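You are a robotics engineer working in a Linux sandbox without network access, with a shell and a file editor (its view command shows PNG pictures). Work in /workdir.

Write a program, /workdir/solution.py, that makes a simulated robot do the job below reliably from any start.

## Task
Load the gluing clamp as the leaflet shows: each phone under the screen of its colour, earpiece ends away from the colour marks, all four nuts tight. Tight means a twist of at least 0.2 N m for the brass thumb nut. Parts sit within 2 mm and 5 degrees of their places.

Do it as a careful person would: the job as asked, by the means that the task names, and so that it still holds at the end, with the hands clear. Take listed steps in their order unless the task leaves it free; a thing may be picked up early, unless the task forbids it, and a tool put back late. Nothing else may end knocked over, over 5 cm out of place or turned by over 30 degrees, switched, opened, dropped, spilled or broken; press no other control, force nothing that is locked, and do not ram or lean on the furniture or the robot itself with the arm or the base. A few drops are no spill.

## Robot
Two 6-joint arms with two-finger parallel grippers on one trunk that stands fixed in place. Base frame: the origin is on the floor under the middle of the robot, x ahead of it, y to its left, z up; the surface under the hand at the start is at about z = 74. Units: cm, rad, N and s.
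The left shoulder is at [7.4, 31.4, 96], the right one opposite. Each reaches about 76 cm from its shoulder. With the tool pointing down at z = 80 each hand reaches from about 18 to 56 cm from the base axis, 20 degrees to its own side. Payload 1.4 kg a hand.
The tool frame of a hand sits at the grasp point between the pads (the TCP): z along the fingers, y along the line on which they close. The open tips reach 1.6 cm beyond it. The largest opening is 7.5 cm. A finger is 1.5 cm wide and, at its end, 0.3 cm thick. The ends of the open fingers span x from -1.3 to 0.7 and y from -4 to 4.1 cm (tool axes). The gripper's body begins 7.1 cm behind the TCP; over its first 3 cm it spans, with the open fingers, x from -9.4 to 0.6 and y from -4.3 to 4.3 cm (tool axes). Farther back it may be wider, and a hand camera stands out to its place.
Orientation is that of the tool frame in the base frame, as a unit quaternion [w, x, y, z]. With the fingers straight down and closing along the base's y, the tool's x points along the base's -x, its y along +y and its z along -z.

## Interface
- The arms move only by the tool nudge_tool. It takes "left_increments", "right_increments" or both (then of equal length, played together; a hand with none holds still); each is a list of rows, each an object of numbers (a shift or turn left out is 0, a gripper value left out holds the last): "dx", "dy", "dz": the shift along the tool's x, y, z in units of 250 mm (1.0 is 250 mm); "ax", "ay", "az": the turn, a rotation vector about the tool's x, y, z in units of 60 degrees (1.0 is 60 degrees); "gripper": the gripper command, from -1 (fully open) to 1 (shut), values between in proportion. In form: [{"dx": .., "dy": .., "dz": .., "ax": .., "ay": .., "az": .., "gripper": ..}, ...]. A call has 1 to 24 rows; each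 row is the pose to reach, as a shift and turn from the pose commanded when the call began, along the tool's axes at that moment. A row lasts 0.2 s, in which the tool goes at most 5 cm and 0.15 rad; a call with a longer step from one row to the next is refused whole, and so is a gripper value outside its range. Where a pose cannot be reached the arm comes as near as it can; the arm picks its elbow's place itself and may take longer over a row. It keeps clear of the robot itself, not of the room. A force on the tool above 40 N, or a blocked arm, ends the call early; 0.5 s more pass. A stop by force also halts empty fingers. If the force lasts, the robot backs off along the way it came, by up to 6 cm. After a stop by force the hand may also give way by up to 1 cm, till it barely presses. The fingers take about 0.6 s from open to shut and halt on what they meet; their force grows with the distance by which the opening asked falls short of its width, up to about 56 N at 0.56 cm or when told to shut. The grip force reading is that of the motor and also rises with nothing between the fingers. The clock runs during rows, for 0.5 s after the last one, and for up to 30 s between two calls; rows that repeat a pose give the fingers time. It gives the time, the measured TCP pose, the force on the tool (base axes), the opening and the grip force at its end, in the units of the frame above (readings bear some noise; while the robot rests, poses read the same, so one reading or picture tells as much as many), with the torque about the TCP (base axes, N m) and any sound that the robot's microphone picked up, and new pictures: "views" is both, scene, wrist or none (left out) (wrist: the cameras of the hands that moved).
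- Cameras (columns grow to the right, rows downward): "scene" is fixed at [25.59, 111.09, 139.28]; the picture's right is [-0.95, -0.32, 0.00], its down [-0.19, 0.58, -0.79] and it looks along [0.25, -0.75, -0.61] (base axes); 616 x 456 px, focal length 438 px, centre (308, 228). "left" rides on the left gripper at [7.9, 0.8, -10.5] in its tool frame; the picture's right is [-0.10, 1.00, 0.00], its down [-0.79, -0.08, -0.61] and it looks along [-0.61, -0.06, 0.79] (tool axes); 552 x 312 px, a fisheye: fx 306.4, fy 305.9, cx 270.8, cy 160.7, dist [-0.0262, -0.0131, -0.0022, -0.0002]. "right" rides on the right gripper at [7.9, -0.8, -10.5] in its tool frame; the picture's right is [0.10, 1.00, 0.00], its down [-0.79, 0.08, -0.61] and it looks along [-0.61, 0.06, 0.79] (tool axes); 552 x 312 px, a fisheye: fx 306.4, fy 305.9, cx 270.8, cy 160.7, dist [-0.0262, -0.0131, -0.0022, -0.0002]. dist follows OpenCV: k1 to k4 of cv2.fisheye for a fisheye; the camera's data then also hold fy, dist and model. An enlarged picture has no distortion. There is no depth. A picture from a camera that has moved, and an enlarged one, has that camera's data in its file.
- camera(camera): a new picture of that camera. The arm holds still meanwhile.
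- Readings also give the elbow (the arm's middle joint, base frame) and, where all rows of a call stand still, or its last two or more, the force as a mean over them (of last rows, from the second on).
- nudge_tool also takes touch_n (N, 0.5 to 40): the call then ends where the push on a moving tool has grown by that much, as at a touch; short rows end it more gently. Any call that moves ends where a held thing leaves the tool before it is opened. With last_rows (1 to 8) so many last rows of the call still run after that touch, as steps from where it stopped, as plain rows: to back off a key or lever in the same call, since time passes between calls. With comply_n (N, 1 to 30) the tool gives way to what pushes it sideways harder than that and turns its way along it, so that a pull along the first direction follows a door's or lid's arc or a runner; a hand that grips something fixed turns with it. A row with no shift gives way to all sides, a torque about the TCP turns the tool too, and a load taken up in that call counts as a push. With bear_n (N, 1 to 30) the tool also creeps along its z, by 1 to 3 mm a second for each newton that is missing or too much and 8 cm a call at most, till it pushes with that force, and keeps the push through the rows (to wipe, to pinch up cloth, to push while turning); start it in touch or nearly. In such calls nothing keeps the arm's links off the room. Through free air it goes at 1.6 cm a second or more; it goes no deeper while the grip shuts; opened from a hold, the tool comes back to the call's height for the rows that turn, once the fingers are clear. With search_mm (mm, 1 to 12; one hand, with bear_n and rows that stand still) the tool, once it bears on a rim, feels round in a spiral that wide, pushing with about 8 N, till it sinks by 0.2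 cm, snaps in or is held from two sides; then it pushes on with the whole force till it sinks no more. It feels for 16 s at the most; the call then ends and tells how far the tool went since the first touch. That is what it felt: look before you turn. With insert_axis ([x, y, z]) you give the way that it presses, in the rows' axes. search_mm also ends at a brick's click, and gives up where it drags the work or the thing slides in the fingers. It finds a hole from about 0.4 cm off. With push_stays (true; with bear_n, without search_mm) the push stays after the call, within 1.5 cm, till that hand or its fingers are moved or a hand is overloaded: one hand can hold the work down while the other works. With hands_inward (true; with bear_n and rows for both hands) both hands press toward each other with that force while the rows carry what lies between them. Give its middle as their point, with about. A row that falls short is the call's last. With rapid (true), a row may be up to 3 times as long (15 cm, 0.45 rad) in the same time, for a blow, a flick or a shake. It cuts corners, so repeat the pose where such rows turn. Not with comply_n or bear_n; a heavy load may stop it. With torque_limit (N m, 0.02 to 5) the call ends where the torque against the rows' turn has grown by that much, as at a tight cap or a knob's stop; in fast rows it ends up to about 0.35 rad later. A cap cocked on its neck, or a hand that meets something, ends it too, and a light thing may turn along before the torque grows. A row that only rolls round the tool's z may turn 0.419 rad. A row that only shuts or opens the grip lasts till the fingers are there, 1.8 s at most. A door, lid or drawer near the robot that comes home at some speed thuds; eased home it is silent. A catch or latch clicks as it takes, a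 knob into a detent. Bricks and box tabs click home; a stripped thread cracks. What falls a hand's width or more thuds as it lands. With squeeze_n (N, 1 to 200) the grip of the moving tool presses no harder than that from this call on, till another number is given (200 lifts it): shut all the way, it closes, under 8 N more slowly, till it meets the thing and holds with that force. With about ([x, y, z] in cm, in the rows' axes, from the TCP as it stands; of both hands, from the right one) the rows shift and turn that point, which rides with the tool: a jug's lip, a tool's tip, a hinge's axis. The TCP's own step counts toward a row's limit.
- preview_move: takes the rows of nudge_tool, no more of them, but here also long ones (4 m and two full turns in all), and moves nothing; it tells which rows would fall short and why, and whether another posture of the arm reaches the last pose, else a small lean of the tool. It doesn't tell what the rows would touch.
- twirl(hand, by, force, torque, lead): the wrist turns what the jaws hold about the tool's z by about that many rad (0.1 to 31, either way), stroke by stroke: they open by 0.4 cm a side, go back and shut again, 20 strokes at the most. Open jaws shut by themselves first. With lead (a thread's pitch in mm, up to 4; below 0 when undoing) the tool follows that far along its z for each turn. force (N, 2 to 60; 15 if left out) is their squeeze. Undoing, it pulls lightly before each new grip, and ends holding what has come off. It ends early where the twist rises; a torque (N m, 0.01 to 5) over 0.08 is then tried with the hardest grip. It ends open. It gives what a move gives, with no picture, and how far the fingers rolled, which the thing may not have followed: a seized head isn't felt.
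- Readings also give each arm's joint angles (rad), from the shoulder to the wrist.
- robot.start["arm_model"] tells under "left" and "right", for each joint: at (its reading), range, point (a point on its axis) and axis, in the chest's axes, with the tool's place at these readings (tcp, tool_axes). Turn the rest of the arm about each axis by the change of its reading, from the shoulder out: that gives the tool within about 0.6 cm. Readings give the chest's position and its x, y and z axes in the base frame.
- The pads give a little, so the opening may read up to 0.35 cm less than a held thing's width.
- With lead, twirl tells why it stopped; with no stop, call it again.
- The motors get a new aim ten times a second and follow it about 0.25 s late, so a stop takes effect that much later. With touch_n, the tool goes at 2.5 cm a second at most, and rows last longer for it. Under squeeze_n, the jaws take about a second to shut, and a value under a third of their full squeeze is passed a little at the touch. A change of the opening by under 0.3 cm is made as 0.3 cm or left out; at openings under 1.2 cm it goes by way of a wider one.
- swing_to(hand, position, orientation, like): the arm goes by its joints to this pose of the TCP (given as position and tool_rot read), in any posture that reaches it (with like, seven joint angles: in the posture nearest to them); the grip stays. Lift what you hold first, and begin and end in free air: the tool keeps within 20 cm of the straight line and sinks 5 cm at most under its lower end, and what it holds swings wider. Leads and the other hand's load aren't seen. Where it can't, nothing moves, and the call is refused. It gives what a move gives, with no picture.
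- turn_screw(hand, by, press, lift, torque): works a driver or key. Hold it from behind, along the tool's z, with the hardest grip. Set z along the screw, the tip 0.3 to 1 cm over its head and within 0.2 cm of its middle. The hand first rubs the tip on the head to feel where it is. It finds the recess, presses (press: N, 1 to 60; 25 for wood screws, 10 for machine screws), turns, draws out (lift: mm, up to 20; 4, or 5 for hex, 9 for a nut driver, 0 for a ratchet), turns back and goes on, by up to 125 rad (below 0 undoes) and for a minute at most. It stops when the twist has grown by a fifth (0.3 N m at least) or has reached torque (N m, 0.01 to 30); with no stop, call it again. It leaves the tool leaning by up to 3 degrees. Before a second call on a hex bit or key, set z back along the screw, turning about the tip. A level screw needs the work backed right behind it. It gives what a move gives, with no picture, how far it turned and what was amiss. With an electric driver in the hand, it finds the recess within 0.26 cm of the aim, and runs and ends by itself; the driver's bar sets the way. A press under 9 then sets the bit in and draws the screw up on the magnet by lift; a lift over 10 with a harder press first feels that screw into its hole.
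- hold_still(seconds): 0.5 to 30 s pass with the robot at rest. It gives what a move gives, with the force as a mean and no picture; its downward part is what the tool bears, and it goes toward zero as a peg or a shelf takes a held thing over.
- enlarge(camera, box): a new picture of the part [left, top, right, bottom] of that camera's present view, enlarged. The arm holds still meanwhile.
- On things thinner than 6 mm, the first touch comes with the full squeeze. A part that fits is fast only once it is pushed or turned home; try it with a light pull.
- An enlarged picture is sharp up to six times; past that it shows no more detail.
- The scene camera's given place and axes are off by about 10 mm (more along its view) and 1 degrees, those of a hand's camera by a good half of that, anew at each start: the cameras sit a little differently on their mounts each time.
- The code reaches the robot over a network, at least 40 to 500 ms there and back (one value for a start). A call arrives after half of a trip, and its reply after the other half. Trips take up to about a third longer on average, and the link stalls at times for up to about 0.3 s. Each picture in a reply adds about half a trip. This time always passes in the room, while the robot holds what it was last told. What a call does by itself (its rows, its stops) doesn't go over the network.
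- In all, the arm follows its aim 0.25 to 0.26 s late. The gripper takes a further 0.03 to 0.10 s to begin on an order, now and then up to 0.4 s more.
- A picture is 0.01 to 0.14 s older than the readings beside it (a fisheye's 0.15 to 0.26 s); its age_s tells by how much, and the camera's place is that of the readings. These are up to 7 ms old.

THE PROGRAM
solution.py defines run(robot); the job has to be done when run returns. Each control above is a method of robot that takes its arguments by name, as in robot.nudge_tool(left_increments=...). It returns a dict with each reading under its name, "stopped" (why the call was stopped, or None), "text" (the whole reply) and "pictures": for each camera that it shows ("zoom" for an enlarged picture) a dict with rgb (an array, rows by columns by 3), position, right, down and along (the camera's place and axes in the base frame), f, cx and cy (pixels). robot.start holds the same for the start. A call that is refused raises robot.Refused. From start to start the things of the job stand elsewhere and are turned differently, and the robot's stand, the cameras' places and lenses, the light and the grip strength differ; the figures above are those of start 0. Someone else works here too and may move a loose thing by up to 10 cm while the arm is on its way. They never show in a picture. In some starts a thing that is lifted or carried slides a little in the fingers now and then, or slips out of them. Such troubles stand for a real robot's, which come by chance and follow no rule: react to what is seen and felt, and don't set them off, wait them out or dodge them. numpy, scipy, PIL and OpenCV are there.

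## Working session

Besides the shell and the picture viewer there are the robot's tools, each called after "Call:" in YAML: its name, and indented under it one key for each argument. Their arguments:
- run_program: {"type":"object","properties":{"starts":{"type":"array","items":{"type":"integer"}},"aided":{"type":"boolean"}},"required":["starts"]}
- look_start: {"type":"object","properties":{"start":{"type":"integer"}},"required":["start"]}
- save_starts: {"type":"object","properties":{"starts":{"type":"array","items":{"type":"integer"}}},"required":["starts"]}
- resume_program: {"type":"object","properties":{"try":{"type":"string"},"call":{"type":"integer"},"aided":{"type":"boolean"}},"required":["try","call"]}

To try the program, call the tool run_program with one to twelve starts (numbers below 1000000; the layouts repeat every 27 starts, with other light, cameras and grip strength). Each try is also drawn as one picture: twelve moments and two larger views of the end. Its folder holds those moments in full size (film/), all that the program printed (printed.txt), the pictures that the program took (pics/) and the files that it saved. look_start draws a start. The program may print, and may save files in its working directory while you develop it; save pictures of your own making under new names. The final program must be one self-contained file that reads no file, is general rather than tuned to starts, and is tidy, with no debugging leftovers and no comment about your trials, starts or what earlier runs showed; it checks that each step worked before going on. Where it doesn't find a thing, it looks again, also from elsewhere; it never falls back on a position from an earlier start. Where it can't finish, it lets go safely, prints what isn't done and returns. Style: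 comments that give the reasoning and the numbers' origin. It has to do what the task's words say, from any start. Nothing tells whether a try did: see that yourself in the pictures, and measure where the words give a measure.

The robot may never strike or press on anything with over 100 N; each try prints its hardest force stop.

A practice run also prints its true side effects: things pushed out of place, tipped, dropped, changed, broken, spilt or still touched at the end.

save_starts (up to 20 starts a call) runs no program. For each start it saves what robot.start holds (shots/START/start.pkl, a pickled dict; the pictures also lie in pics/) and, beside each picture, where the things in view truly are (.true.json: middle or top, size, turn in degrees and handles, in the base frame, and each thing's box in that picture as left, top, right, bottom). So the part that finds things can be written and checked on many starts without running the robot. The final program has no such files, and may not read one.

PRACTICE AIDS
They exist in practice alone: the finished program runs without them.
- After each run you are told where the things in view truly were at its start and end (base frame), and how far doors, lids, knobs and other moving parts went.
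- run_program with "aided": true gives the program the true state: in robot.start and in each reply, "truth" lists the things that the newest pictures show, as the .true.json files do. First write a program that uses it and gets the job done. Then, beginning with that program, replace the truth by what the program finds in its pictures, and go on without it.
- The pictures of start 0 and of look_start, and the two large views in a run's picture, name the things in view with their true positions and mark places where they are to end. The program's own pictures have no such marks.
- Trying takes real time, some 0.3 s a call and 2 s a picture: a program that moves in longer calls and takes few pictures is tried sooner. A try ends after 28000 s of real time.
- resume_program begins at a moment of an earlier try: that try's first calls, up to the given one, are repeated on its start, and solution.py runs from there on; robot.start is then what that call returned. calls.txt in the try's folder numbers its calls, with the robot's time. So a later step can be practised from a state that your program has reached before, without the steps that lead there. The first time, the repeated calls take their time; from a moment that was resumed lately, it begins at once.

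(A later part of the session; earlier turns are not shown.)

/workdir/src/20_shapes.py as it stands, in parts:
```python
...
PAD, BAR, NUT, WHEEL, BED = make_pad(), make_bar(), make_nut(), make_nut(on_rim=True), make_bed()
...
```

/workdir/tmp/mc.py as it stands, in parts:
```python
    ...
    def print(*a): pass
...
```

View /workdir/tmp/a.png

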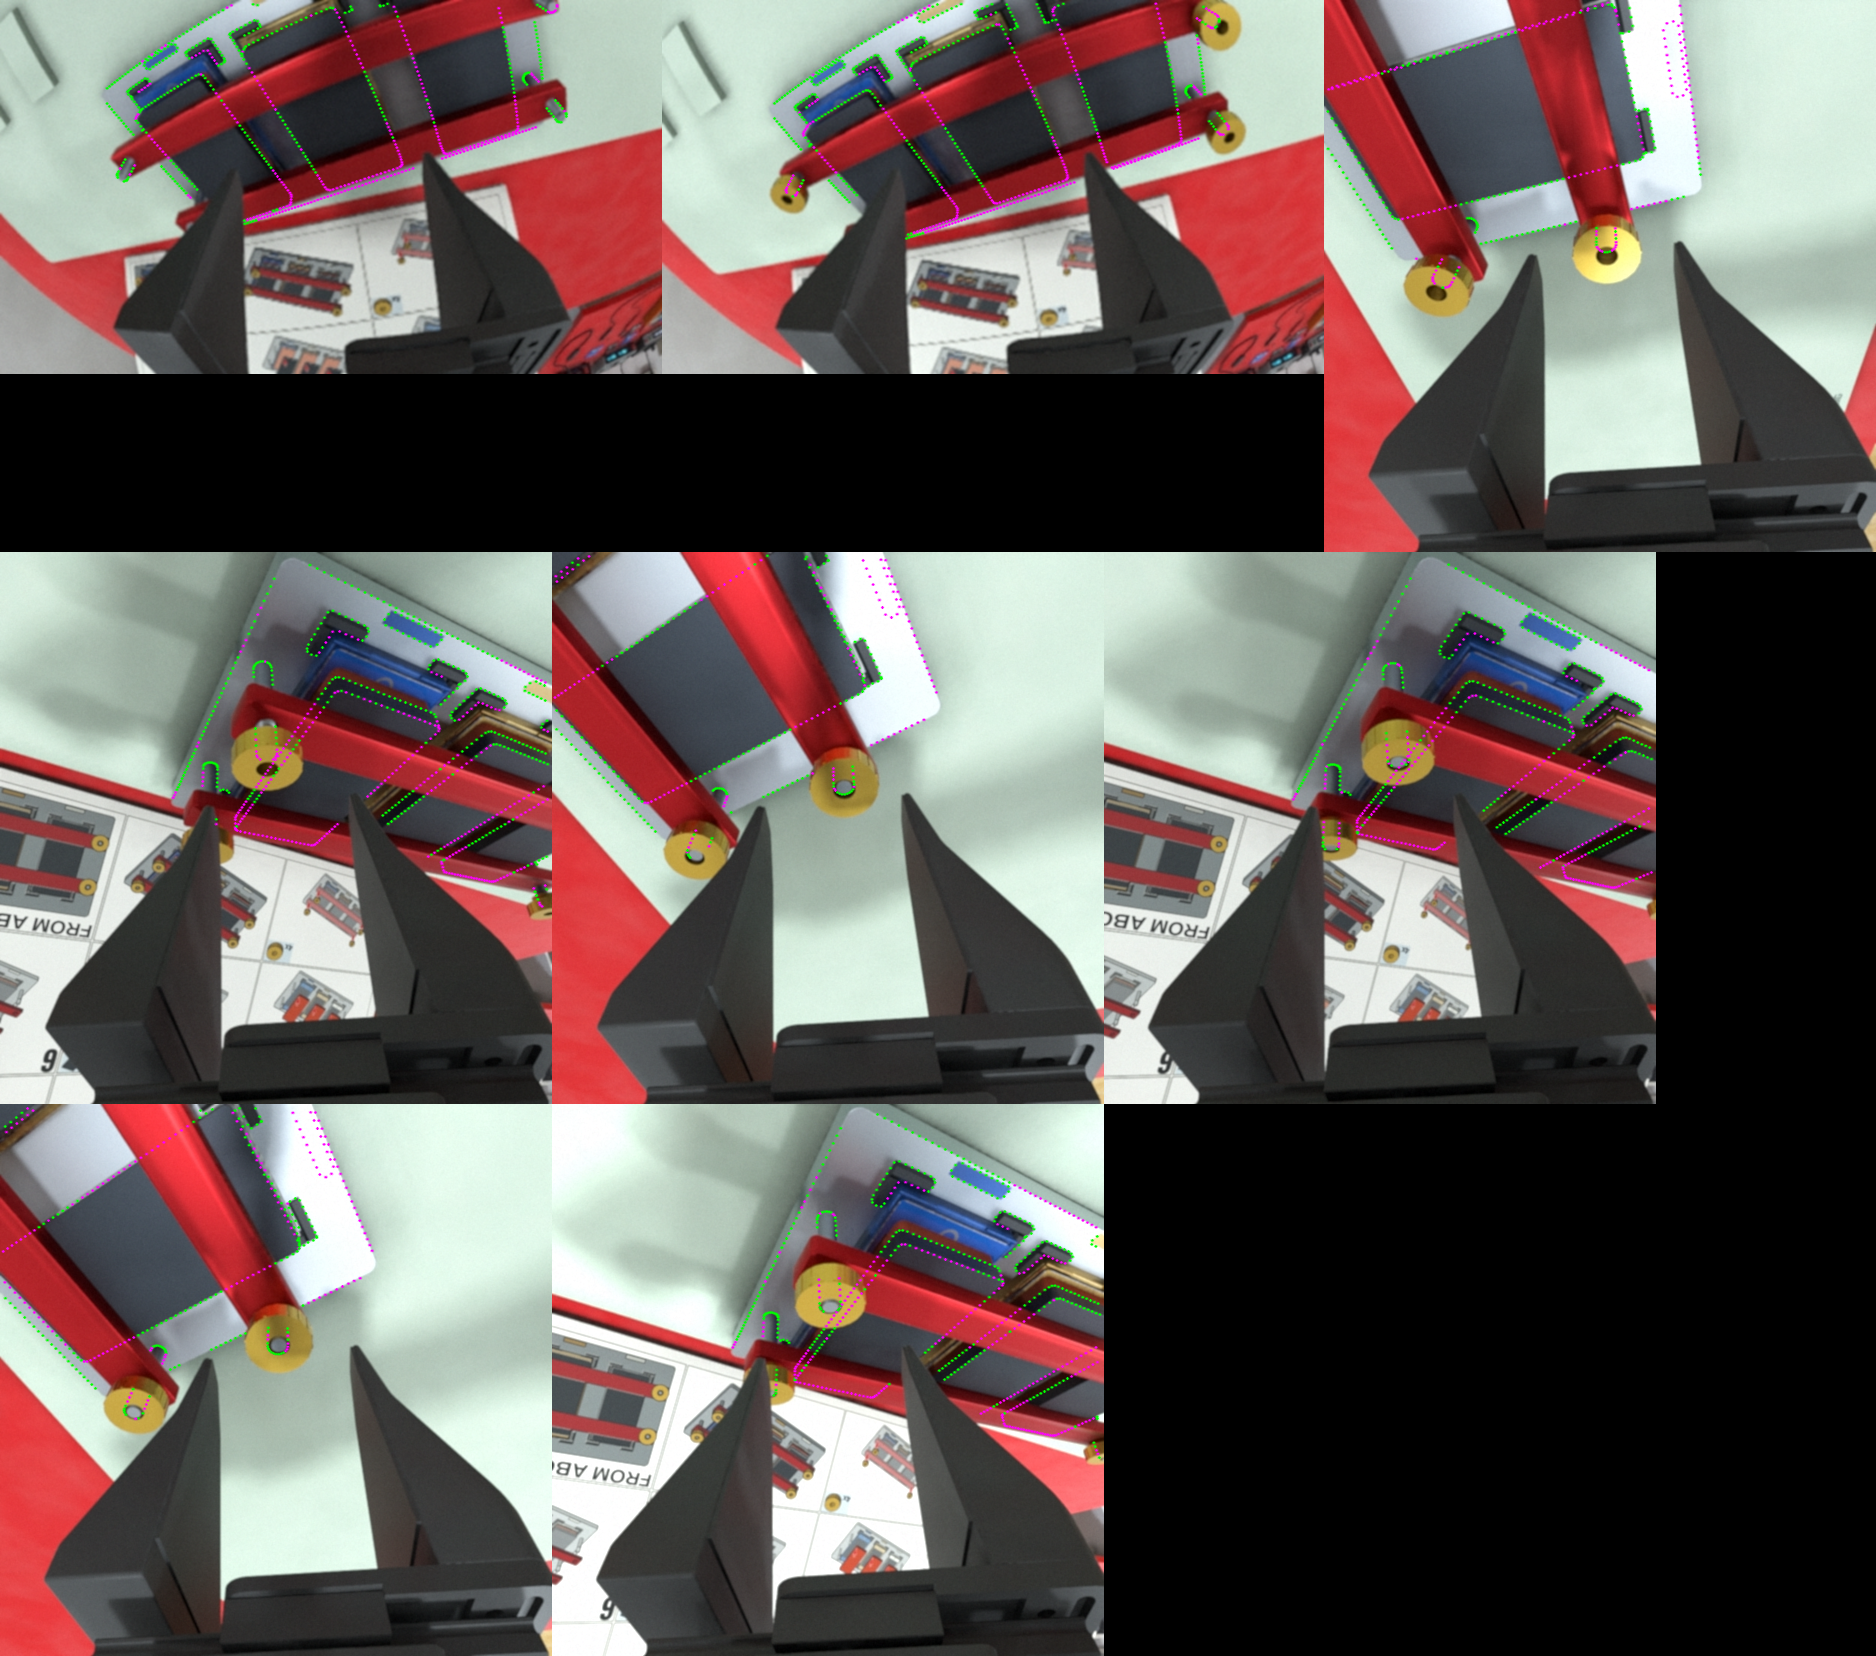

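```bash
cd /workdir && sed -n '994,1012p' runs/032_start211/calls.txt | tr '\n' ';'; echo; cat > tmp/b1.py <<'E'
import re,glob,numpy as np
num=lambda s:[np.array([float(x) for x in m.split()]) for m in re.findall(r'\[([-\d\. ]+)\]',s)]
for f in sorted(glob.glob('runs/0[23][019]_start*/notes.txt')):
    on=False; out=[]; ins=[]
    for l in open(f):
        if '] PLAN' in l or '] RELAY' in l:
            on=' PLAN bar' in l
            if on: out.append('\n     BAR roll '+l.split()[-1]); started=False
            if ' PLAN nut' in l and any('BAR' in o for o in out): break
        if 'INSPECT platen' in l:
            a=num(l)[-1]; ins.append('%.2f'%a[0])
            if len(ins)==3: out.append('\n     I '+' '.join(ins)); ins=[]
        if on:
            if '] miss' in l:
                a=num(l)[-1]
                if a[2]<0.2 or started: started=True; out.append('%.2f'%(a[2]+3.48))
            elif '] wiggle' in l: out.append('W%.1f'%num(l)[-1][2])
            elif 'CHECK' in l: out.append('C%.2f'%num(l)[-1][2])
            elif 'TROUBLE' in l: out.append('TR')
    if out: print(f[5:-10],' '.join(out))
E
python3 tmp/b1.py | cut -c1-150 | head -170
```

```text
994 1886.8 s enlarge;995 1890.0 s nudge_tool;996 1890.5 s enlarge;997 1892.4 s nudge_tool;998 1895.0 s nudge_tool;999 1897.1 s nudge_tool;1000 1897.5 s enlarge;1001 1903.4 s nudge_tool;1002 1905.5 s nudge_tool;1003 1905.9 s enlarge;1004 1910.9 s nudge_tool;1005 1914.6 s nudge_tool;1006 1916.1 s nudge_tool;1007 1917.5 s nudge_tool;1008 1919.0 s nudge_tool;1009 1919.3 s enlarge;1010 1921.3 s nudge_tool;1011 1922.8 s nudge_tool;1012 1924.3 s nudge_tool;
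021_start1 
     BAR roll 0.00 3.35 3.21 3.31 3.27 5.62 4.23 4.27 4.27 2.62 6.30 C-0.04 3.92 
     BAR roll 0.81 3.60 3.60 3.14 5.39 4.32 4.33 4.37 3.32 3.33 4.43 4.44 2.74 3.50 C0.11 3.94
021_start12 
     BAR roll 4.00 3.33 3.13 2.69 4.92 4.19 4.23 4.28 3.30 3.26 4.33 4.85 4.95 3.22 4.54 4.06 4.09 2.95 C-0.18 4.34 
     BAR roll 15.86 3.18 2.47 4.84 6.24 5.14 6.50 2.73 5.21 4.74 4.68 4.59 4.25 4.29 4.13 3.97 3.83 3.62 3.67 3.73 3.68 3.56 3.51 3.48 3.73 3.58 3.50 
021_start6 
     BAR roll 0.00 3.46 2.97 2.81 5.13 4.32 4.32 4.33 2.49 3.66 C-0.08 4.23 
     BAR roll 7.49 3.34 2.53 4.80 4.17 4.60 4.55 3.46 4.55 4.87 4.38 3.26 4.53 4.70 4.72 3.36 4.43 4.42 4.41 3.35 4.56 4.60 5.22 2.89 C-0.10 4.15
021_start9 
     BAR roll 0.00 3.36 3.14 3.13 5.36 4.11 4.13 4.12 3.29 4.30 4.33 4.33 3.29 3.30 4.53 4.54 4.58 3.30 3.30 4.42 4.44 4.44 3.31 3.28 4.46 4.61 4.62 3
     BAR roll 0.39 
     BAR roll 0.39 
     BAR roll 0.39 3.42 3.12 5.36 4.31 4.32 4.34 3.30 3.29 4.45 4.43 4.44 3.30 4.39 4.41 4.41 3.28 4.33 4.57 4.59 2.95 7.31 3.82 
     BAR roll 0.37 3.65 3.78 3.70 3.87 4.01 TR 
     BAR roll 0.37 2.73 3.62 TR 3.56 3.62 3.30 3.59 3.72 4.17 3.60 3.70 3.54 3.45 3.43 3.57 3.55 3.57 3.25 3.53 3.38 3.45 3.46 3.51 3.58 3.63 3.70 3.6
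029_start28 
     I -0.05 -0.04 -0.03 
     BAR roll 0.15 3.33 3.17 5.41 4.11 4.11 4.12 W-0.0 3.33 W-1.3 1.97 1.37 W-0.4 1.02 C0.07 3.76 
     BAR roll 0.91 3.64 3.32 3.05 5.37 4.18 4.22 W-0.8 2.68 1.85 W-0.8 1.02 C0.10 4.08 3.80 
     I -0.04 -0.02 -0.02
029_start29 
     I -0.13 -0.12 -0.10 
     BAR roll 0.15 3.47 3.19 2.99 5.45 4.28 W-0.6 2.86 W-0.3 2.15 3.13 3.94 4.83 4.87 W0.0 3.40 W-0.8 2.72 3.05 3.81 4.74 4.50 4.52 W-0.6 2.88 W-0.6 1
     BAR roll 5.79 3.25 1.79 4.05 4.99 3.43 5.33 W0.1 3.30 W-1.5 2.03 5.34 6.26 4.63 4.76 3.82 W-1.3 1.87 1.00 C0.05 4.04 4.14 
     I 0.02 0.02 0.01
029_start30 
     I -0.06 -0.09 -0.03 
     BAR roll 0.30 3.63 3.25 3.04 5.44 4.36 4.37 4.36 W0.0 3.42 W-1.2 2.01 1.38 1.38 W-0.5 1.01 C0.08 3.90 
     BAR roll 0.69 3.31 2.84 5.30 4.31 4.28 4.36 W0.0 3.42 W-1.4 2.10 1.33 W-0.2 1.00 C0.13 4.26 3.90 
     I -0.09 -0.12 -0.04
029_start31 
     I -0.08 -0.09 -0.05 
     BAR roll 0.19 3.27 3.17 5.63 4.14 4.16 4.18 W0.0 3.43 W-1.4 1.89 W-0.8 1.01 C0.06 3.91 
     BAR roll 4.79 3.30 2.82 5.20 2.04 4.32 5.55 W-0.0 3.48 W-1.5 2.02 3.91 4.79 3.94 4.12 4.62 W0.0 3.37 W-1.3 2.06 3.92 4.74 4.73 5.12 TR 4.20 4.06 
     I -0.10 -0.04 -0.10 
     BAR roll 6.60 3.27 2.71 5.10 4.46 4.32 4.73 2.94 2.59 W0.0 2.20 4.34 5.22 4.22 4.63 4.47 2.51 1.70 1.09 C0.08 4.66 4.08 
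     I -0.10 -0.12 -0.09
029_start33 
     I -0.02 -0.03 -0.06 
     BAR roll 0.20 3.21 3.19 5.67 4.15 4.12 4.16 W-0.0 3.48 W-1.5 1.81 W-0.2 1.23 C0.13 3.84 
     BAR roll 8.08 3.29 2.53 4.79 4.65 4.96 4.94 2.47 1.45 1.06 C0.01 4.66 4.28 
     I 0.01 0.01 -0.15
029_start35 
     I -0.10 -0.21 -0.16 
     BAR roll 0.18 3.21 2.94 5.25 4.23 4.61 4.58 2.27 1.88 W-0.8 1.09 C0.10 3.76 
     BAR roll 6.81 3.19 2.71 4.97 4.39 4.95 4.40 W-1.1 2.37 1.48 1.10 C0.07 4.44 3.90 
     I -0.03 -0.18 -0.15
029_start38 
     I -0.15 -0.05 -0.00 
     BAR roll 0.04 3.24 3.29 5.75 4.17 4.18 4.17 2.78 2.09 1.92 W-0.8 1.12 C0.15 3.93 
     BAR roll 0.95 TR 3.60 3.45 
     I -0.15 -0.05 -0.01 
     BAR roll 0.95 3.46 3.30 2.81 5.08 4.34 4.30 4.50 W-0.0 3.40 W-0.8 2.70 3.15 3.96 4.80 4.84 W-0.0 3.41 W-1.2 2.09 2.06 W-0.7 1.28 C0.04 4.17 3.68 
     I -0.14 -0.02 -0.01
029_start39 
     I 0.01 -0.01 -0.02 
     BAR roll 3.26 3.27 2.99 5.57 4.07 4.08 4.69 W0.0 3.43 W-1.8 1.49 3.12 4.36 4.56 4.72 4.46 W0.0 3.40 W-1.9 1.34 0.95 C0.08 4.25 3.92 4.22 3.71 3.8
     BAR roll 5.44 3.61 3.18 1.99 4.21 3.42 4.32 4.13 W-0.0 3.39 W-2.2 1.07 1.04 C0.09 3.82 3.87 
     I -0.01 -0.22 -0.20 3.64
029_start40 
     I -0.09 -0.12 -0.12 
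     BAR roll 0.50 3.62 3.16 3.28 5.74 4.19 4.20 4.22 2.75 1.95 W0.0 1.89 W-0.8 1.11 C0.22 3.81 
     BAR roll 5.59 3.66 3.26 3.03 5.36 4.78 4.30 5.11 W-1.1 2.20 1.85 W-0.8 1.07 C0.07 4.33 3.94 
     I -0.15 -0.06 -0.12
029_start93 
     I -0.02 -0.00 -0.01 
     BAR roll 2.99 2.97 3.01 5.48 4.17 5.01 5.10 W0.0 3.50 W-2.1 1.25 1.12 C0.18 4.21 3.92 3.83 3.52 3.49 3.39 3.54 3.56 
     BAR roll 4.82 3.11 2.36 4.73 6.02 5.01 W-0.0 3.39 W-1.6 1.71 1.04 C0.09 4.18 3.60 
     I 0.00 -0.11 -0.18
030_start14 
     I 0.00 -0.03 -0.02 
     BAR roll 0.29 3.15 3.24 5.72 4.24 4.36 4.37 W-0.0 3.49 W-1.5 1.84 W-0.5 1.10 C0.19 3.91 
     BAR roll 6.77 3.26 2.59 4.93 6.67 TR 3.98 3.82 3.81 3.87 3.76 
     I -0.04 -0.04 -0.05 
     BAR roll 7.20 3.56 
     BAR roll 7.20 3.62 3.45 3.46 3.82 TR 3.49 3.32 
     I -0.05 -0.06 -0.07 
     BAR roll 7.20 3.65 TR 3.43 3.75 
     I -0.05 -0.05 -0.05 
     BAR roll 8.19 3.39 TR 3.59 3.59 
     I -0.05 -0.05 -0.06 
     BAR roll 7.20 3.67 TR 3.51 3.61 
     I -0.06 -0.05 -0.06 
     BAR roll 7.20 3.47 TR 3.45 3.50 
     I -0.05 -0.05 -0.07 
     BAR roll 7.20 3.41 TR 3.68 3.79 
     I -0.06 -0.06 -0.06 
     BAR roll 8.19 3.55 TR 3.60 3.39 
     I -0.06 -0.06 -0.06 
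     I -0.05 -0.05 -0.06 
     I -0.05 -0.06 -0.06
030_start15 
     I -0.01 -0.06 -0.01 
     BAR roll 0.19 3.33 3.03 5.48 4.42 4.40 4.41 W-1.1 2.34 1.89 W-0.8 1.05 C0.16 3.90 
     BAR roll 2.13 3.44 2.78 5.23 4.41 4.39 4.62 W0.0 3.46 W-1.4 2.04 W-0.8 1.04 C0.15 4.56 4.13 
     I -0.04 -0.08 -0.02
030_start16 
     I -0.05 -0.05 -0.02 
     BAR roll 0.19 3.66 3.51 3.24 5.55 4.24 4.25 4.24 W-0.0 3.43 W-1.2 2.12 1.69 W-0.4 1.07 C0.05 3.93 
     BAR roll 0.77 3.49 2.82 5.14 4.25 W-0.7 2.43 1.84 W-0.4 1.21 C0.04 3.92 3.86 
     I -0.02 -0.01 0.01
030_start17 
     I -0.05 -0.11 -0.07 
     BAR roll 0.18 3.34 3.25 5.72 4.35 4.33 2.35 1.93 W-0.0 1.90 W-0.8 1.10 C0.13 3.68 
     BAR roll 0.84 3.25 2.85 5.25 4.29 2.66 1.97 W0.0 1.89 W-0.8 1.09 C0.17 4.20 3.69 
     I -0.07 -0.12 -0.11
030_start18 
     I -0.12 0.03 0.02 
     BAR roll 0.04 3.11 3.34 5.66 4.30 4.27 4.55 2.41 1.93 W-0.8 1.09 C0.17 3.54 
     BAR roll 6.25 3.51 3.14 3.10 5.41 TR 2.91 3.54 3.71 3.58 3.62 
     I -0.13 0.03 0.00 
     BAR roll 7.28 3.61 3.17 2.70 4.99 4.17 4.46 5.27 W0.0 3.60 W-1.4 2.19 3.66 4.56 4.72 4.74 W-1.4 1.93 W-0.4 1.10 C0.15 3.37 3.59 
     I -0.10 0.04 0.00
030_start19 
     I -0.00 -0.06 -0.05 
     BAR roll 0.25 3.32 3.15 5.58 4.40 4.34 4.37 2.35 1.90 W-0.8 1.02 C0.09 3.64 
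     BAR roll 0.62 3.58 3.35 3.18 5.57 4.12 4.11 W-0.8 2.34 1.79 W-0.8 0.98 C0.07 3.88 3.67 
     I 0.02 -0.04 -0.05
030_start20 
     I -0.01 -0.01 -0.01 
     BAR roll 0.17 3.65 3.38 3.14 5.46 4.54 4.55 4.58 2.59 2.01 W-0.0 1.89 W-0.8 1.09 C0.09 3.95 
     BAR roll 0.48 3.39 3.03 5.44 4.16 4.16 2.60 W-1.4 1.25 1.00 C0.05 3.87 3.59 
     I 0.00 0.03 0.01
030_start21 
     I -0.02 -0.06 -0.02 
     BAR roll 0.36 3.36 3.12 5.45 4.07 4.11 4.10 2.48 1.87 W-0.8 1.06 C0.18 3.74 
     BAR roll 0.79 3.66 3.38 2.93 5.32 4.74 4.72 4.73 W-0.1 3.41 W-1.3 1.99 W0.1 1.75 W-0.8 0.92 C0.06 3.96 3.89 
     I 0.03 -0.02 -0.01
030_start22 
     I -0.13 -0.01 0.02 
     BAR roll 0.08 3.38 2.54 3.31 5.68 4.14 4.10 W-1.3 2.15 2.00 W-0.6 1.22 C0.19 2.63 2.73 3.75 2.78 2.74 4.66 2.72 2.62 
     BAR roll 1.74 3.33 2.69 3.80 6.25 4.29 4.27 4.22 W0.0 3.48 W-1.2 2.15 1.54 W-0.4 1.12 C0.13 2.67 2.78 
     I -0.08 -0.01 0.00
030_start23 
     I -0.01 -0.03 -0.11 
     BAR roll 1.01 2.52 3.23 5.72 4.02 4.34 4.47 W-0.0 3.50 W-1.3 2.09 2.08 W0.0 1.91 W-0.8 1.10 C0.21 3.64 3.55 3.87 3.41 3.52 3.68 3.33 3.61 
     BAR roll 2.54 3.10 2.91 3.40 5.76 4.07 4.30 4.30 W0.0 3.45 W-1.0 2.39 2.02 W-0.7 1.02 C0.14 4.07 3.62 
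     I -0.00 -0.16 0.03
030_start24 
     I -0.03 -0.02 -0.02 
     BAR roll 0.19 3.14 3.29 5.69 4.26 4.25 4.27 W0.0 3.43 W-1.0 2.57 3.40 4.28 4.55 4.60 4.61 2.65 1.96 W-0.8 1.03 C0.09 3.84 
     BAR roll 1.56 3.39 3.02 5.42 4.63 4.65 W0.0 3.38 W-1.4 2.20 3.72 4.54 4.57 W-1.0 2.36 1.78 W-0.8 0.96 C0.08 4.18 3.81 
     I -0.02 -0.01 0.00
030_start25 
     I -0.09 -0.03 -0.02 
     BAR roll 1.25 2.99 3.19 5.74 4.40 4.98 4.96 W-1.4 2.05 W-0.7 1.15 C0.28 5.01 
     BAR roll 7.23 3.20 2.60 4.76 4.08 4.02 3.97 W0.0 3.37 W-2.1 1.14 1.14 C0.11 4.26 3.72 
     I -0.09 -0.00 -0.23
031_start120 
     I 0.00 0.00 -0.02 
     BAR roll 3.23 2.99 2.82 5.29 5.29 4.43 4.28 4.28 2.55 1.86 W-0.7 1.06 C0.13 4.79 3.86 3.68 3.79 3.40 3.48 3.71 3.26 
     BAR roll 5.41 3.47 3.04 1.99 4.26 4.26 5.06 4.74 4.80 W-1.5 1.85 1.09 C0.10 4.33 4.00 
     I -0.00 0.00 -0.13
031_start26 
     I -0.02 0.00 -0.01 
     BAR roll 3.92 2.81 4.12 6.48 6.47 4.71 4.73 4.38 W0.0 3.47 W-1.6 1.74 W-0.3 1.05 C0.11 3.81 3.65 4.01 3.90 3.71 3.51 3.62 3.51 
     BAR roll 7.27 3.20 2.99 3.67 6.03 6.02 4.36 4.48 4.48 W-0.0 3.51 W-1.4 1.98 1.96 W-0.7 1.09 C0.12 3.67 3.74 
     I -0.14 -0.00 0.01
031_start43 
     I -0.06 -0.03 -0.05 
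     BAR roll 0.15 3.50 3.39 3.30 5.70 5.70 4.35 4.34 4.36 W0.0 3.39 W-1.2 2.27 1.07 1.02 C-0.02 3.89 
     BAR roll 1.09 3.53 3.61 3.68 3.74 3.48 TR 3.59 
     I -0.06 -0.03 -0.04 
     BAR roll 1.09 3.51 3.43 3.02 4.97 4.96 4.21 4.26 4.27 W-0.0 3.39 W-1.3 2.12 3.30 4.15 4.66 4.67 4.69 2.59 W-0.4 2.08 W-1.0 1.21 1.19 C0.04 3.87 3
     I -0.04 -0.01 -0.12
031_start45 
     I -0.11 -0.11 -0.15 
     BAR roll 0.14 3.57 3.13 3.08 5.51 5.52 4.16 4.15 W-0.0 3.43 W-1.0 2.62 3.42 4.31 4.49 2.52 1.91 W-0.8 1.09 C0.17 3.84 
     BAR roll 6.27 3.18 2.78 5.16 5.17 4.55 W0.0 3.58 W-1.5 2.12 1.47 1.31 C0.21 4.22 4.01 
```

```bash
cd /workdir && for f in runs/03[01]_start*/notes.txt; do echo -n "${f:5:13} "; grep -E "direct cost|PLAN bar|RELAY .* bar|RAKE .* bar" $f | awk '/direct cost/{c=$5} /bar/{printf "%s %s %s %s| ", $3, ($3=="PLAN"?$5:$6), ($3=="PLAN"?$6:$7), c}' | cut -c1-130; echo -n "   platen repicks: "; grep -E "(PLAN|RELAY \w+) platen \[ *\S+ +\S+ +7[6-9]" $f | wc -l; done | paste - - | cut -c1-170
```

```text
030_start14/n PLAN [43.71 15.29 0.00| PLAN [39.08 15.29 6.10| PLAN [39.34 15.51 10.33| PLAN [31.81 9.93 11.26| PLAN [45.12 20.18 10.33| PLAN [45	   platen repicks: 0
030_start15/n PLAN [37.72 11.08 0.00| PLAN [33.27 10.87 0.54| 	   platen repicks: 0
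030_start16/n PLAN [34.06 20.22 0.00| PLAN [29.42 20.18 0.00| 	   platen repicks: 2
030_start17/n PLAN [39.01 19.59 0.00| PLAN [34.16 19.31 0.04| 	   platen repicks: 1
030_start18/n PLAN [44.85 29.82 0.00| PLAN [40.50 29.93 4.09| PLAN [40.16 29.72 7.57| 	   platen repicks: 2
030_start19/n PLAN [32.65 9.50 0.00| PLAN [28.02 9.57 0.00| 	   platen repicks: 0
030_start20/n PLAN [34.84 24.54 0.00| PLAN [30.20 24.61 0.00| 	   platen repicks: 2
030_start21/n PLAN [38.76 25.04 0.00| PLAN [34.14 25.06 0.00| 	   platen repicks: 1
030_start22/n PLAN [45.38 18.92 0.03| PLAN [40.95 19.16 0.69| 	   platen repicks: 1
030_start23/n PLAN [44.04 9.00 0.41| PLAN [39.39 9.08 2.06| 	   platen repicks: 0
030_start24/n PLAN [39.43 16.08 0.00| PLAN [34.57 15.92 0.47| 	   platen repicks: 0
030_start25/n PLAN [43.97 10.77 0.10| PLAN [39.33 10.68 7.98| 	   platen repicks: 1
031_start120/ PLAN [49.00 15.17 2.11| PLAN [44.34 15.34 7.03| 	   platen repicks: 0
031_start26/n PLAN [50.31 20.67 2.72| PLAN [45.64 20.62 9.70| 	   platen repicks: 2
031_start41/n    platen repicks: 0	031_start43/n PLAN [34.21 20.55 0.00| PLAN [29.55 20.47 0.00| PLAN [33.61 27.62 0.00| 
   platen repicks: 3	031_start45/n PLAN [44.82 29.88 0.00| PLAN [40.56 30.03 4.41| 
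   platen repicks: 2	031_start46/n PLAN [32.87 9.25 0.00| PLAN [27.79 9.45 0.00| 
   platen repicks: 2	031_start48/n PLAN [38.73 24.89 0.00| PLAN [34.05 24.61 0.00| 
   platen repicks: 1	031_start49/n PLAN [45.40 19.10 0.03| PLAN [40.96 19.25 3.47| 
   platen repicks: 5	031_start50/n PLAN [43.97 8.97 0.34| PLAN [39.33 9.11 4.01| 
   platen repicks: 3	031_start52/n PLAN [43.82 11.12 0.08| PLAN [39.19 10.96 8.45| 
   platen repicks: 0	031_start59/n PLAN [35.36 14.18 0.00| PLAN [30.74 14.32 0.00| 
   platen repicks: 0	031_start63/n PLAN [41.52 28.08 0.00| PLAN [36.92 28.26 0.57| 
   platen repicks: 1	
```

```bash
cd /workdir && ls && wc -l src/* && cat src/50_arm.py
```

```text
__pycache__
dev
pics
runs
shots
solution.py
src
src_bak_024
src_bak_027
src_bak_028
src_bak_029
src_bak_030
src_bak_031
src_bak_032
start0
tmp
tools
   158 src/10_geom.py
   229 src/20_shapes.py
   255 src/30_vision.py
    60 src/40_kin.py
   356 src/50_arm.py
   406 src/60_bench.py
   501 src/70_hands.py
   188 src/80_nuts.py
   336 src/90_job.py
  2489 total


class Trouble(Exception):
    """A step did not work out."""


class Short(Trouble):
    """The arm did not quite get to a row's pose."""


def tool_axes(yaw, tilt=0.0, lean=0.0):
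    """Fingers down, the camera looking along `yaw`; `tilt` swings the tips that way, `lean` to its left."""
    return turn(z=yaw) @ turn(y=-tilt) @ turn(x=lean) @ turn(y=np.pi)


class Arm:
    """Commands an arm in joint space, since its friction and its errors are those of the joints."""

    # Measured friction, in degrees of command: a joint rests within BAND of BIAS, trails by that much
    # as it slides, and begins to move under a pulse of one row of KICK. All are corrected in use.
    BIAS = np.array([0, -0.2, -0.5, 0, 0, 0]) * DEG
    BAND = np.array([0.4, 1.55, 1.1, 0.7, 0.7, 0.8]) * DEG
    KICK = np.array([1.2, 3.2, 1.6, 1.2, 1.25, 1.3]) * DEG
    # The joints' turns in a hop: they raise the tool by 2.5 cm, and cancel each other sideways.
    HOP = np.array([1.2, -2.0, -2.0, 2.6, 2.6, 2.4]) * DEG
    SHOULDER = np.eye(6)[1]
    STIFFNESS = np.repeat((8000, 600), 3)  # N cm a rad, from the forces read as the command leads a blocked arm

    def __init__(self, robot, side):
        self.robot, self.side, self.chain = robot, side, Chain(robot.start, side)
        self.bias, self.band, self.kick = self.BIAS, self.BAND, np.array([self.KICK] * 2)
        self.errors, self.aim, self.mat = np.zeros(15), None, None
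        self.take(robot.start)
        # The mount as the robot takes it to be, and as measured against the fingers.
        self.mount = self.given_mount = inv(self.T) @ camera_pose(robot.start['pictures'][side])

    def take(self, reply):
        """The readings of the angles are good to 0.0006 rad; those of the position, to 0.01 cm, refine them."""
        self.reply, self.opening = reply, reply[self.side + '_opening']
        q, (w, x, y, z) = self.chain.angles(reply[self.side + '_joint angles']), reply[self.side + '_tool_rot']
        read = pose(reply[self.side + '_position'], Rotation.from_quat((x, y, z, w)).as_matrix())
        weights = np.repeat((0.0006 / 0.01, 1), 3)
        J, miss = self.chain.jacobian(q) * weights[:, None], gap(self.chain.forward(q), read) * weights
        self.q = q + np.linalg.solve(J.T @ J + np.eye(6), J.T @ miss)

    # The readings' errors: an offset at each joint, sag at the three pitch joints that grows with
    # the hand's distance from them, and a small turn and shift of the hand.
    def bend(self, q, errors):
        out = self.chain.pivots(q).imag
        return errors[:6] + np.r_[0, errors[6:9] * (out[3] - out[:3]) / 30, 0, 0]

    def true(self, q, errors=None):
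        errors = self.errors if errors is None else errors
        return self.chain.forward(q + self.bend(q, errors)) @ pose(errors[12:], rot(errors[9:12]))

    def solve(self, T):
        q = self.chain.inverse(T @ inv(pose(self.errors[12:], rot(self.errors[9:12]))))
        return q - self.bend(q - self.errors[:6], self.errors)

    @property
    def T(self):
        return self.true(self.q)

    def slack(self, q, bend=0.3):
        """How far the joints are from their ends, less room to command past the friction, in rad.

        The elbow keeps a bend; 0.3 rad of it costs only 0.6 cm of reach.
        """
        straight = -np.angle(self.chain.links[1] / self.chain.links[0])
        return min((q - self.chain.low).min() - 0.04, (self.chain.high - q).min() - 0.04, q[2] - straight - bend)

    def headroom(self, T, opening=7.5):
        """How far the hand is from where the robot's own body stops it or blocks its view.

        As preview_move shows, balls on the fingers, camera and wrist keep off the trunk's beam and the arm's column.
        """
        read = self.chain.forward(self.solve(T))
        fingers = [(x, side * (opening / 2 + y), z, radius) for side in (-1, 1)
                   for x, y, z, radius in ((-7.5, 0.45, -5.4, 3.8), (-1, 0.95, -3.2, 3.3))]
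        balls = np.array([(8.2, 0, -11.7, 3.6), (*-self.chain.hand, 5.8)] + fingers)
        centres, tip = apply(read, balls[:, :3]), apply(read, TIP)
        beam = norm(np.maximum(np.abs(centres) - (14.8, 42, 83.9), 0))
        column = norm((centres - self.chain.base)[:, :2]) - 7
        # Where the line of sight to the fingertips passes the beam's top.
        x, y, _ = tip + (centres[0] - tip) * ramp(85, tip[2], max(centres[0, 2], tip[2] + 0.1))
        return min((np.minimum(beam, column) - balls[:, 3]).min() - 0.6, max(x - 18.5, abs(y) - 46))

    def reaches(self, T, bend=0.3):
        return self.slack(self.solve(T), bend) > 0 and self.headroom(T) > 0

    def within_reach(self, T, bend=0.3):
        """The pose, shifted toward the arm's base or away from it as far as it has to be."""
        inward = unit((self.chain.base - T[:3, 3]) * (1, 1, 0))
        shifted = (shift(*d * inward) @ T for d in sorted(np.arange(-10, 30, 0.5), key=abs))
        return next((near for near in shifted if self.reaches(near, bend)), T)

    def polar(self, azimuth, radius, z, yaw=0, tilt=0):
        """A pose about the arm's base; angles are in degrees, toward the robot's middle."""
        inward = -np.sign(self.chain.base[1]) * DEG
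        return (pose(self.chain.base) @ turn(z=inward * azimuth) @ shift(radius, 0, z)
                @ tool_axes(inward * yaw, tilt * DEG))

    def bearing(self, point):
        x, y = (point - self.chain.base)[:2]
        return np.arctan2(y, x)

    def view(self, point, distance, yaw, tilt=0.0):
        """A pose that shows the point in the free part of the picture, 0.2 rad above the fingertips."""
        return pose(point) @ tool_axes(yaw, tilt) @ pose(-apply(self.mount, distance * unit(np.array([0, -0.2, 1]))))

    def sync(self):
        """Rows count from the commanded pose, which is unknown after a stop; this sets it anew."""
        T = self.chain.forward(self.q)
        self.aim, (x, y, z, w) = self.q, Rotation.from_matrix(T[:3, :3]).as_quat()
        with suppress(self.robot.Refused):
            self.take(self.robot.swing_to(hand=self.side, position=T[:3, 3].tolist(), orientation=[w, x, y, z]))

    def row(self, aim):
        step = inv(self.chain.forward(self.aim)) @ self.chain.forward(aim)
        values = np.r_[step[:3, 3] / 25, rotvec(step[:3, :3]) / (60 * DEG)].tolist()
        return dict(zip(('dx', 'dy', 'dz', 'ax', 'ay', 'az'), values))

    def play(self, aims, opening=None, **options):
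        """One row for each set of joint angles, or more where a step would be too long."""
        if self.aim is None:
            self.sync()
        steps = [self.aim]
        for aim in np.clip(aims, self.chain.low + 0.005, self.chain.high - 0.005):
            d = gap(self.chain.forward(steps[-1]), self.chain.forward(aim))
            steps += list(np.linspace(steps[-1], aim, int(max(norm(d[:3]) / 4.5, norm(d[3:]) / 0.14)) + 2)[1:])
        jaws = {} if opening is None else {'gripper': float(np.clip(1 - opening / 3.75, -1, 1))}
        for first in range(1, len(steps), 24):
            part = steps[first:first + 24]
            rows = [{**self.row(aim), **jaws} for aim in part]
            try:
                self.take(self.robot.nudge_tool(**{self.side + '_increments': rows}, **options))
            except self.robot.Refused as refusal:
                self.aim = None
                raise Trouble(f'the {self.side} arm refused a move: {refusal}')
            fault = self.reply['stopped'] or [text for key, text in self.reply.items() if 'out of reach' in key]
            self.aim = None if fault else part[-1]
            if fault:
                raise (Trouble if self.reply['stopped'] else Short)(f'the {self.side} arm stopped: {fault}')

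    def path(self, a, b, speed):
        """Rows from a to b: the TCP goes straight, eased at both ends, and turns as the joints would."""
        A, B = self.true(a), self.true(b)
        swing = np.abs(b - a)
        n = int(1.5 * max(norm(B[:3, 3] - A[:3, 3]) / speed, norm(swing[[0, 4, 5]]) / 0.14,
                          abs((b - a)[1:4].sum()) / 0.14)) + 2
        rows = []
        for t in (1 - np.cos(np.pi * np.arange(1, n) / n)) / 2:
            T = self.true(a + t * (b - a))
            q = self.solve(pose(A[:3, 3] + t * (B - A)[:3, 3], T[:3, :3]))
            rows.append(q if self.slack(q) > -0.1 else a + t * (b - a))
        return rows + [b]

    def friction(self, q):
        """The shoulder's grows with its load, and so with the reach; BAND holds at 42 cm."""
        radius = norm((self.chain.forward(q)[:3, 3] - self.chain.base)[:2])
        return self.band * (1, max(radius, 30) / 42, 1, 1, 1, 1)

    def learn(self, miss, sense, gain):
        """Corrects by what turns in these senses fell short. Loads change often, the friction hardly."""
        miss = gain * np.abs(sense) * miss.clip(-0.8 * DEG, 0.8 * DEG)
        self.bias = np.clip(self.bias + miss, self.BIAS - DEG, self.BIAS + DEG)
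        self.band = np.clip(self.band + 0.25 * sense * miss, 0.6 * self.BAND, 1.6 * self.BAND)

    @property
    def rest(self):
        """The command under which no joint creeps, and the arm neither presses nor springs when a load goes."""
        return self.q + self.bias

    def lead(self, rows):
        """Adds the friction to each joint in the sense in which it last turned; also gives the last senses."""
        aims, mark, sense = [], self.q, np.zeros(6)
        for q in rows:
            turned = np.abs(q - mark) > 0.1 * DEG
            sense, mark = np.where(turned, np.sign(q - mark), sense), np.where(turned, q, mark)
            aims.append(q + self.bias + sense * self.friction(q))
        return aims, sense

    def strain(self, q, force):
        """How far the command has to lead the joints for the fingertips to exert the force."""
        lever = self.chain.axes(q) @ TIP
        return self.chain.jacobian(q).T @ np.r_[force, np.cross(lever, force)] / self.STIFFNESS

    def joints_for(self, goal):
        q = self.solve(goal)
        if self.slack(q) < -0.12:
            raise Trouble(f'the {self.side} arm does not reach {goal[:3, 3].round(1)}')
        return q

    def rows_through(self, goals, speed):
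        rows = [self.q]
        for goal in goals:
            rows += self.path(rows[-1], self.joints_for(goal), speed)
        return rows[1:]

    def follow(self, rows, **options):
        """Runs through the joint angles and comes to rest."""
        track = np.array([self.q, *rows])
        aims, sense = self.lead(rows)
        self.play(aims + aims[-1:] * 2, **options)
        # Only a joint that ends on a long turn in one sense shows how it trails.
        self.learn(track[-1] - self.q, sense * (sense * (track[-1] - track[-4:][0]) > 2 * DEG), 0.25)

    def go(self, *goals, speed=4.0, **options):
        """Moves through the poses at up to `speed` cm a row."""
        rows = self.rows_through(goals, speed)
        try:
            self.follow(rows, **options)
        except Short:
            # A row on the way that fell short of the robot's own body does no harm if the goal is reached.
            self.follow(self.rows_through(goals[-1:], speed), **options)
        note('go', self.side, rows[-1], 'miss', (self.q - rows[-1]) / DEG, gap(goals[-1], self.T)[:3])  # dev

    def hop(self, q):
        """Rises, first by the shoulder alone so as to drag nothing, and comes down onto the joint angles.

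        Every joint ends on a turn in a known sense, which repeats to about 0.07 cm.
        """
        away, friction = np.sign(self.HOP), self.friction(q)
        # Near the robot's own body, the top of the hop may be cut short.
        with suppress(Short):
            self.play([self.rest - self.SHOULDER * (friction + 2 * DEG)] * 2
                      + [q + self.bias - away * friction + share * (self.HOP + 2 * away * friction)
                         for share in (1, 1, 1, 0.83, 0.67, 0.5, 0.33, 0.17, 0, 0, 0)])
            self.learn(q - self.q, -away, 0.5)
        note('hop', (self.q - q) / DEG, gap(self.true(q), self.T)[:3], self.bias / DEG, self.band / DEG)  # dev

    def pulse(self, turns):
        """Turns joints by less than their friction: a pulse moves one by about half its excess."""
        before, sense = self.q, np.sign(turns)
        which = (sense > 0).astype(int), range(6)
        self.play([self.rest + sense * self.kick[which] + turns / 0.55, self.rest, self.rest])
        short = sense * (turns - (self.q - before))
        stuck = sense * (self.q - before) < 0.04 * DEG
        self.kick[which] += np.where(stuck & (sense != 0), 0.12 * DEG, np.clip(0.6 * short, -0.15 * DEG, 0.1 * DEG))
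        self.kick = self.kick.clip(0.6 * self.KICK, 1.5 * self.KICK)
        note('pulse', turns / DEG, (self.q - before) / DEG)  # dev

    def turns_to(self, held, goal):
        """Turns of the shoulder and the wrist that give a frame on the tool the goal's place and heading."""
        T, joints, turns = self.T @ held, [1, 3, 4, 5], np.zeros(6)
        J = np.array([gap(T, self.true(self.q + d) @ held) for d in 1e-4 * np.eye(6)[joints]]).T / 1e-4
        turns[joints] = np.linalg.solve(J[[0, 1, 2, 5]], gap(T, goal)[[0, 1, 2, 5]])
        return turns

    def line_up(self, held, goal, height, within):
        """Sets the arm so that the shoulder alone will lower a frame on the tool onto the goal.

        Hops bring it near, and pulses of the wrist `within` so many cm. Tells whether it had to move.
        """
        over, hops, moves = self.joints_for(goal @ inv(held)) - self.shoulder_turn(height), 0, 0
        while moves < 8:
            turns = self.turns_to(held, goal)
            askew = norm(gap(goal, self.true(self.q + turns) @ held)[3:]) > 0.025 or abs(turns[3:]).max() > 2 * DEG
            # The levers, in cm, by which the wrist's joints move the ends of a part.
            turns *= np.abs(turns) * (0, 0, 0, 30, 24, 12) > within
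            if hops < 3 and (askew or not -0.45 < (self.T @ held - goal)[2, 3] - height < 0.7):
                hops += 1
                self.hop(over)
            elif turns.any():
                self.pulse(turns.clip(-3 * DEG, 3 * DEG))
            else:
                break
            moves += 1
        return moves > 0

    def shoulder_turn(self, depth):
        return self.SHOULDER * 0.01 * depth / (self.T - self.true(self.q + 0.01 * self.SHOULDER))[2, 3]

    def lower(self, depth):
        """Sinks by the shoulder alone, a little past the depth: the soft arm then presses with 1 to 3 N."""
        # From rest, the shoulder needs 0.8 degrees more than its friction to set off.
        push = self.SHOULDER * (np.maximum(self.shoulder_turn(depth) + 0.3 * DEG, 0.9 * DEG) + self.friction(self.q))
        before = self.T  # dev
        self.play(self.rest + np.outer((0.5, 0.7, 0.85, 1, 1, 1), push))
        note('lower', depth, push[1] / DEG, gap(before, self.T), self.reply[self.side + '_ft_force'])  # dev

    def lower_further(self, depth):
        """While its command still leads, the shoulder follows in steps as small as 0.3 degrees."""
        self.play([self.aim + self.shoulder_turn(depth)] * 2)

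    def wiggle(self, size):
        """Works the tool that many cm to and fro in a star, under the standing push, so that a hole finds its stud.

        The swivel and the wrist's pitch do it, on levers of about 48 and 22 cm: they have little friction.
        """
        middle, joints, aims = self.aim, np.eye(6)[[0, 3]], []
        for way, share in (((1, 0), 1), ((0, 1), 1), ((1, 1), 0.8), ((1, -1), 0.8), ((1, 1), 0.2)):
            swing = way * (self.band[[0, 3]] + share * size / np.array([48, 22])) @ joints
            aims += [middle + swing] * 2 + [middle - swing] * 2
        before = self.T  # dev
        # At full stretch a swing may fall short.
        with suppress(Short):
            self.play(aims + [middle] * 2)
        note('wiggle', size, gap(before, self.T) * [1, 1, 1, 57, 57, 57])  # dev

    def drag(self, way):
        """Pulls a heavy thing along. The arm is soft, so each joint is commanded ahead by all that it has lagged."""
        start, lead, length = self.T, np.zeros(6), norm(way)
        for _ in range(30):
            done = (self.T - start)[:3, 3] @ unit(way)
            if done > length - 0.25 or np.abs(lead).max() > 0.45:
                break
            q = self.solve(shift(*unit(way) * min(done + 0.8, length)) @ start)
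            with suppress(Short):
                self.play([q + self.bias + lead] * 3)
            lead += 0.9 * (q - self.q)
            note('drag', done, lead / DEG, gap(start, self.T) * [1, 1, 1, 57, 57, 57], self.reply[self.side + '_ft_force'])  # dev
        with suppress(Short):
            self.play([self.rest + share * lead for share in (0.6, 0.3, 0, 0)])

    def relax(self):
        self.play([self.rest])

    def ease(self):
        """Takes back half the shoulder's lead, which keeps it from sinking; all of it would let the elbow slip."""
        self.play(self.aim + np.outer((0.25, 0.5), self.SHOULDER * (self.rest - self.aim)))

    def grip(self, opening, squeeze=200):
        # An arm that is held back by what it grips counts as falling short.
        with suppress(Short):
            self.play([self.rest if self.aim is None else self.aim], opening, squeeze_n=squeeze)

    def look(self, box=None):
        if box is None:
            reply, name = self.robot.camera(camera=self.side), self.side
        else:
            reply, name = self.robot.enlarge(camera=self.side, box=[int(v) for v in box]), 'zoom'
        picture = Picture(reply['pictures'][name])
        picture.arm, picture.q, picture.opening = self, self.q, self.opening
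        picture.n = LOG and LOG.n  # dev
        return self.locate(picture)

    def settle_in(self, pictures):
        """Takes the white balance from the mat, and the camera's place from the fingers in its view."""
        self.mat, fingers = mat_colour(pictures), make_fingers(self.opening)
        for picture in pictures:
            picture.T, picture.hand = self.given_mount, []
        # The camera's given place is off by about 0.6 cm along each axis; the search covers four times that.
        trust, shifts = (0.5, 0.5, 0.008, 0.008), prism(grid(-2.2, 2.2, -2.2, 2.2, 0.55), -0.9, 0.9)
        found = max((fit(pictures, fingers, pose(p), 0.4, trust) for p in shifts), key=lambda s: s.share)
        found = max((found, fit(pictures, fingers, pose(found.T[:3, 3]), 0.2, trust)), key=lambda s: s.share)
        note('fingers', self.side, found.share, gap(np.eye(4), found.T))  # dev
        if found.share > 0.5:
            self.mount = inv(found.T) @ self.given_mount

    def locate(self, picture):
        """Gives a picture its camera's pose by the errors as now known."""
        T = self.true(picture.q)
        picture.T, picture.mat = T @ self.mount, self.mat
        picture.hand = [(body, T) for body in finger_bodies(picture.opening)]
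        return picture
```

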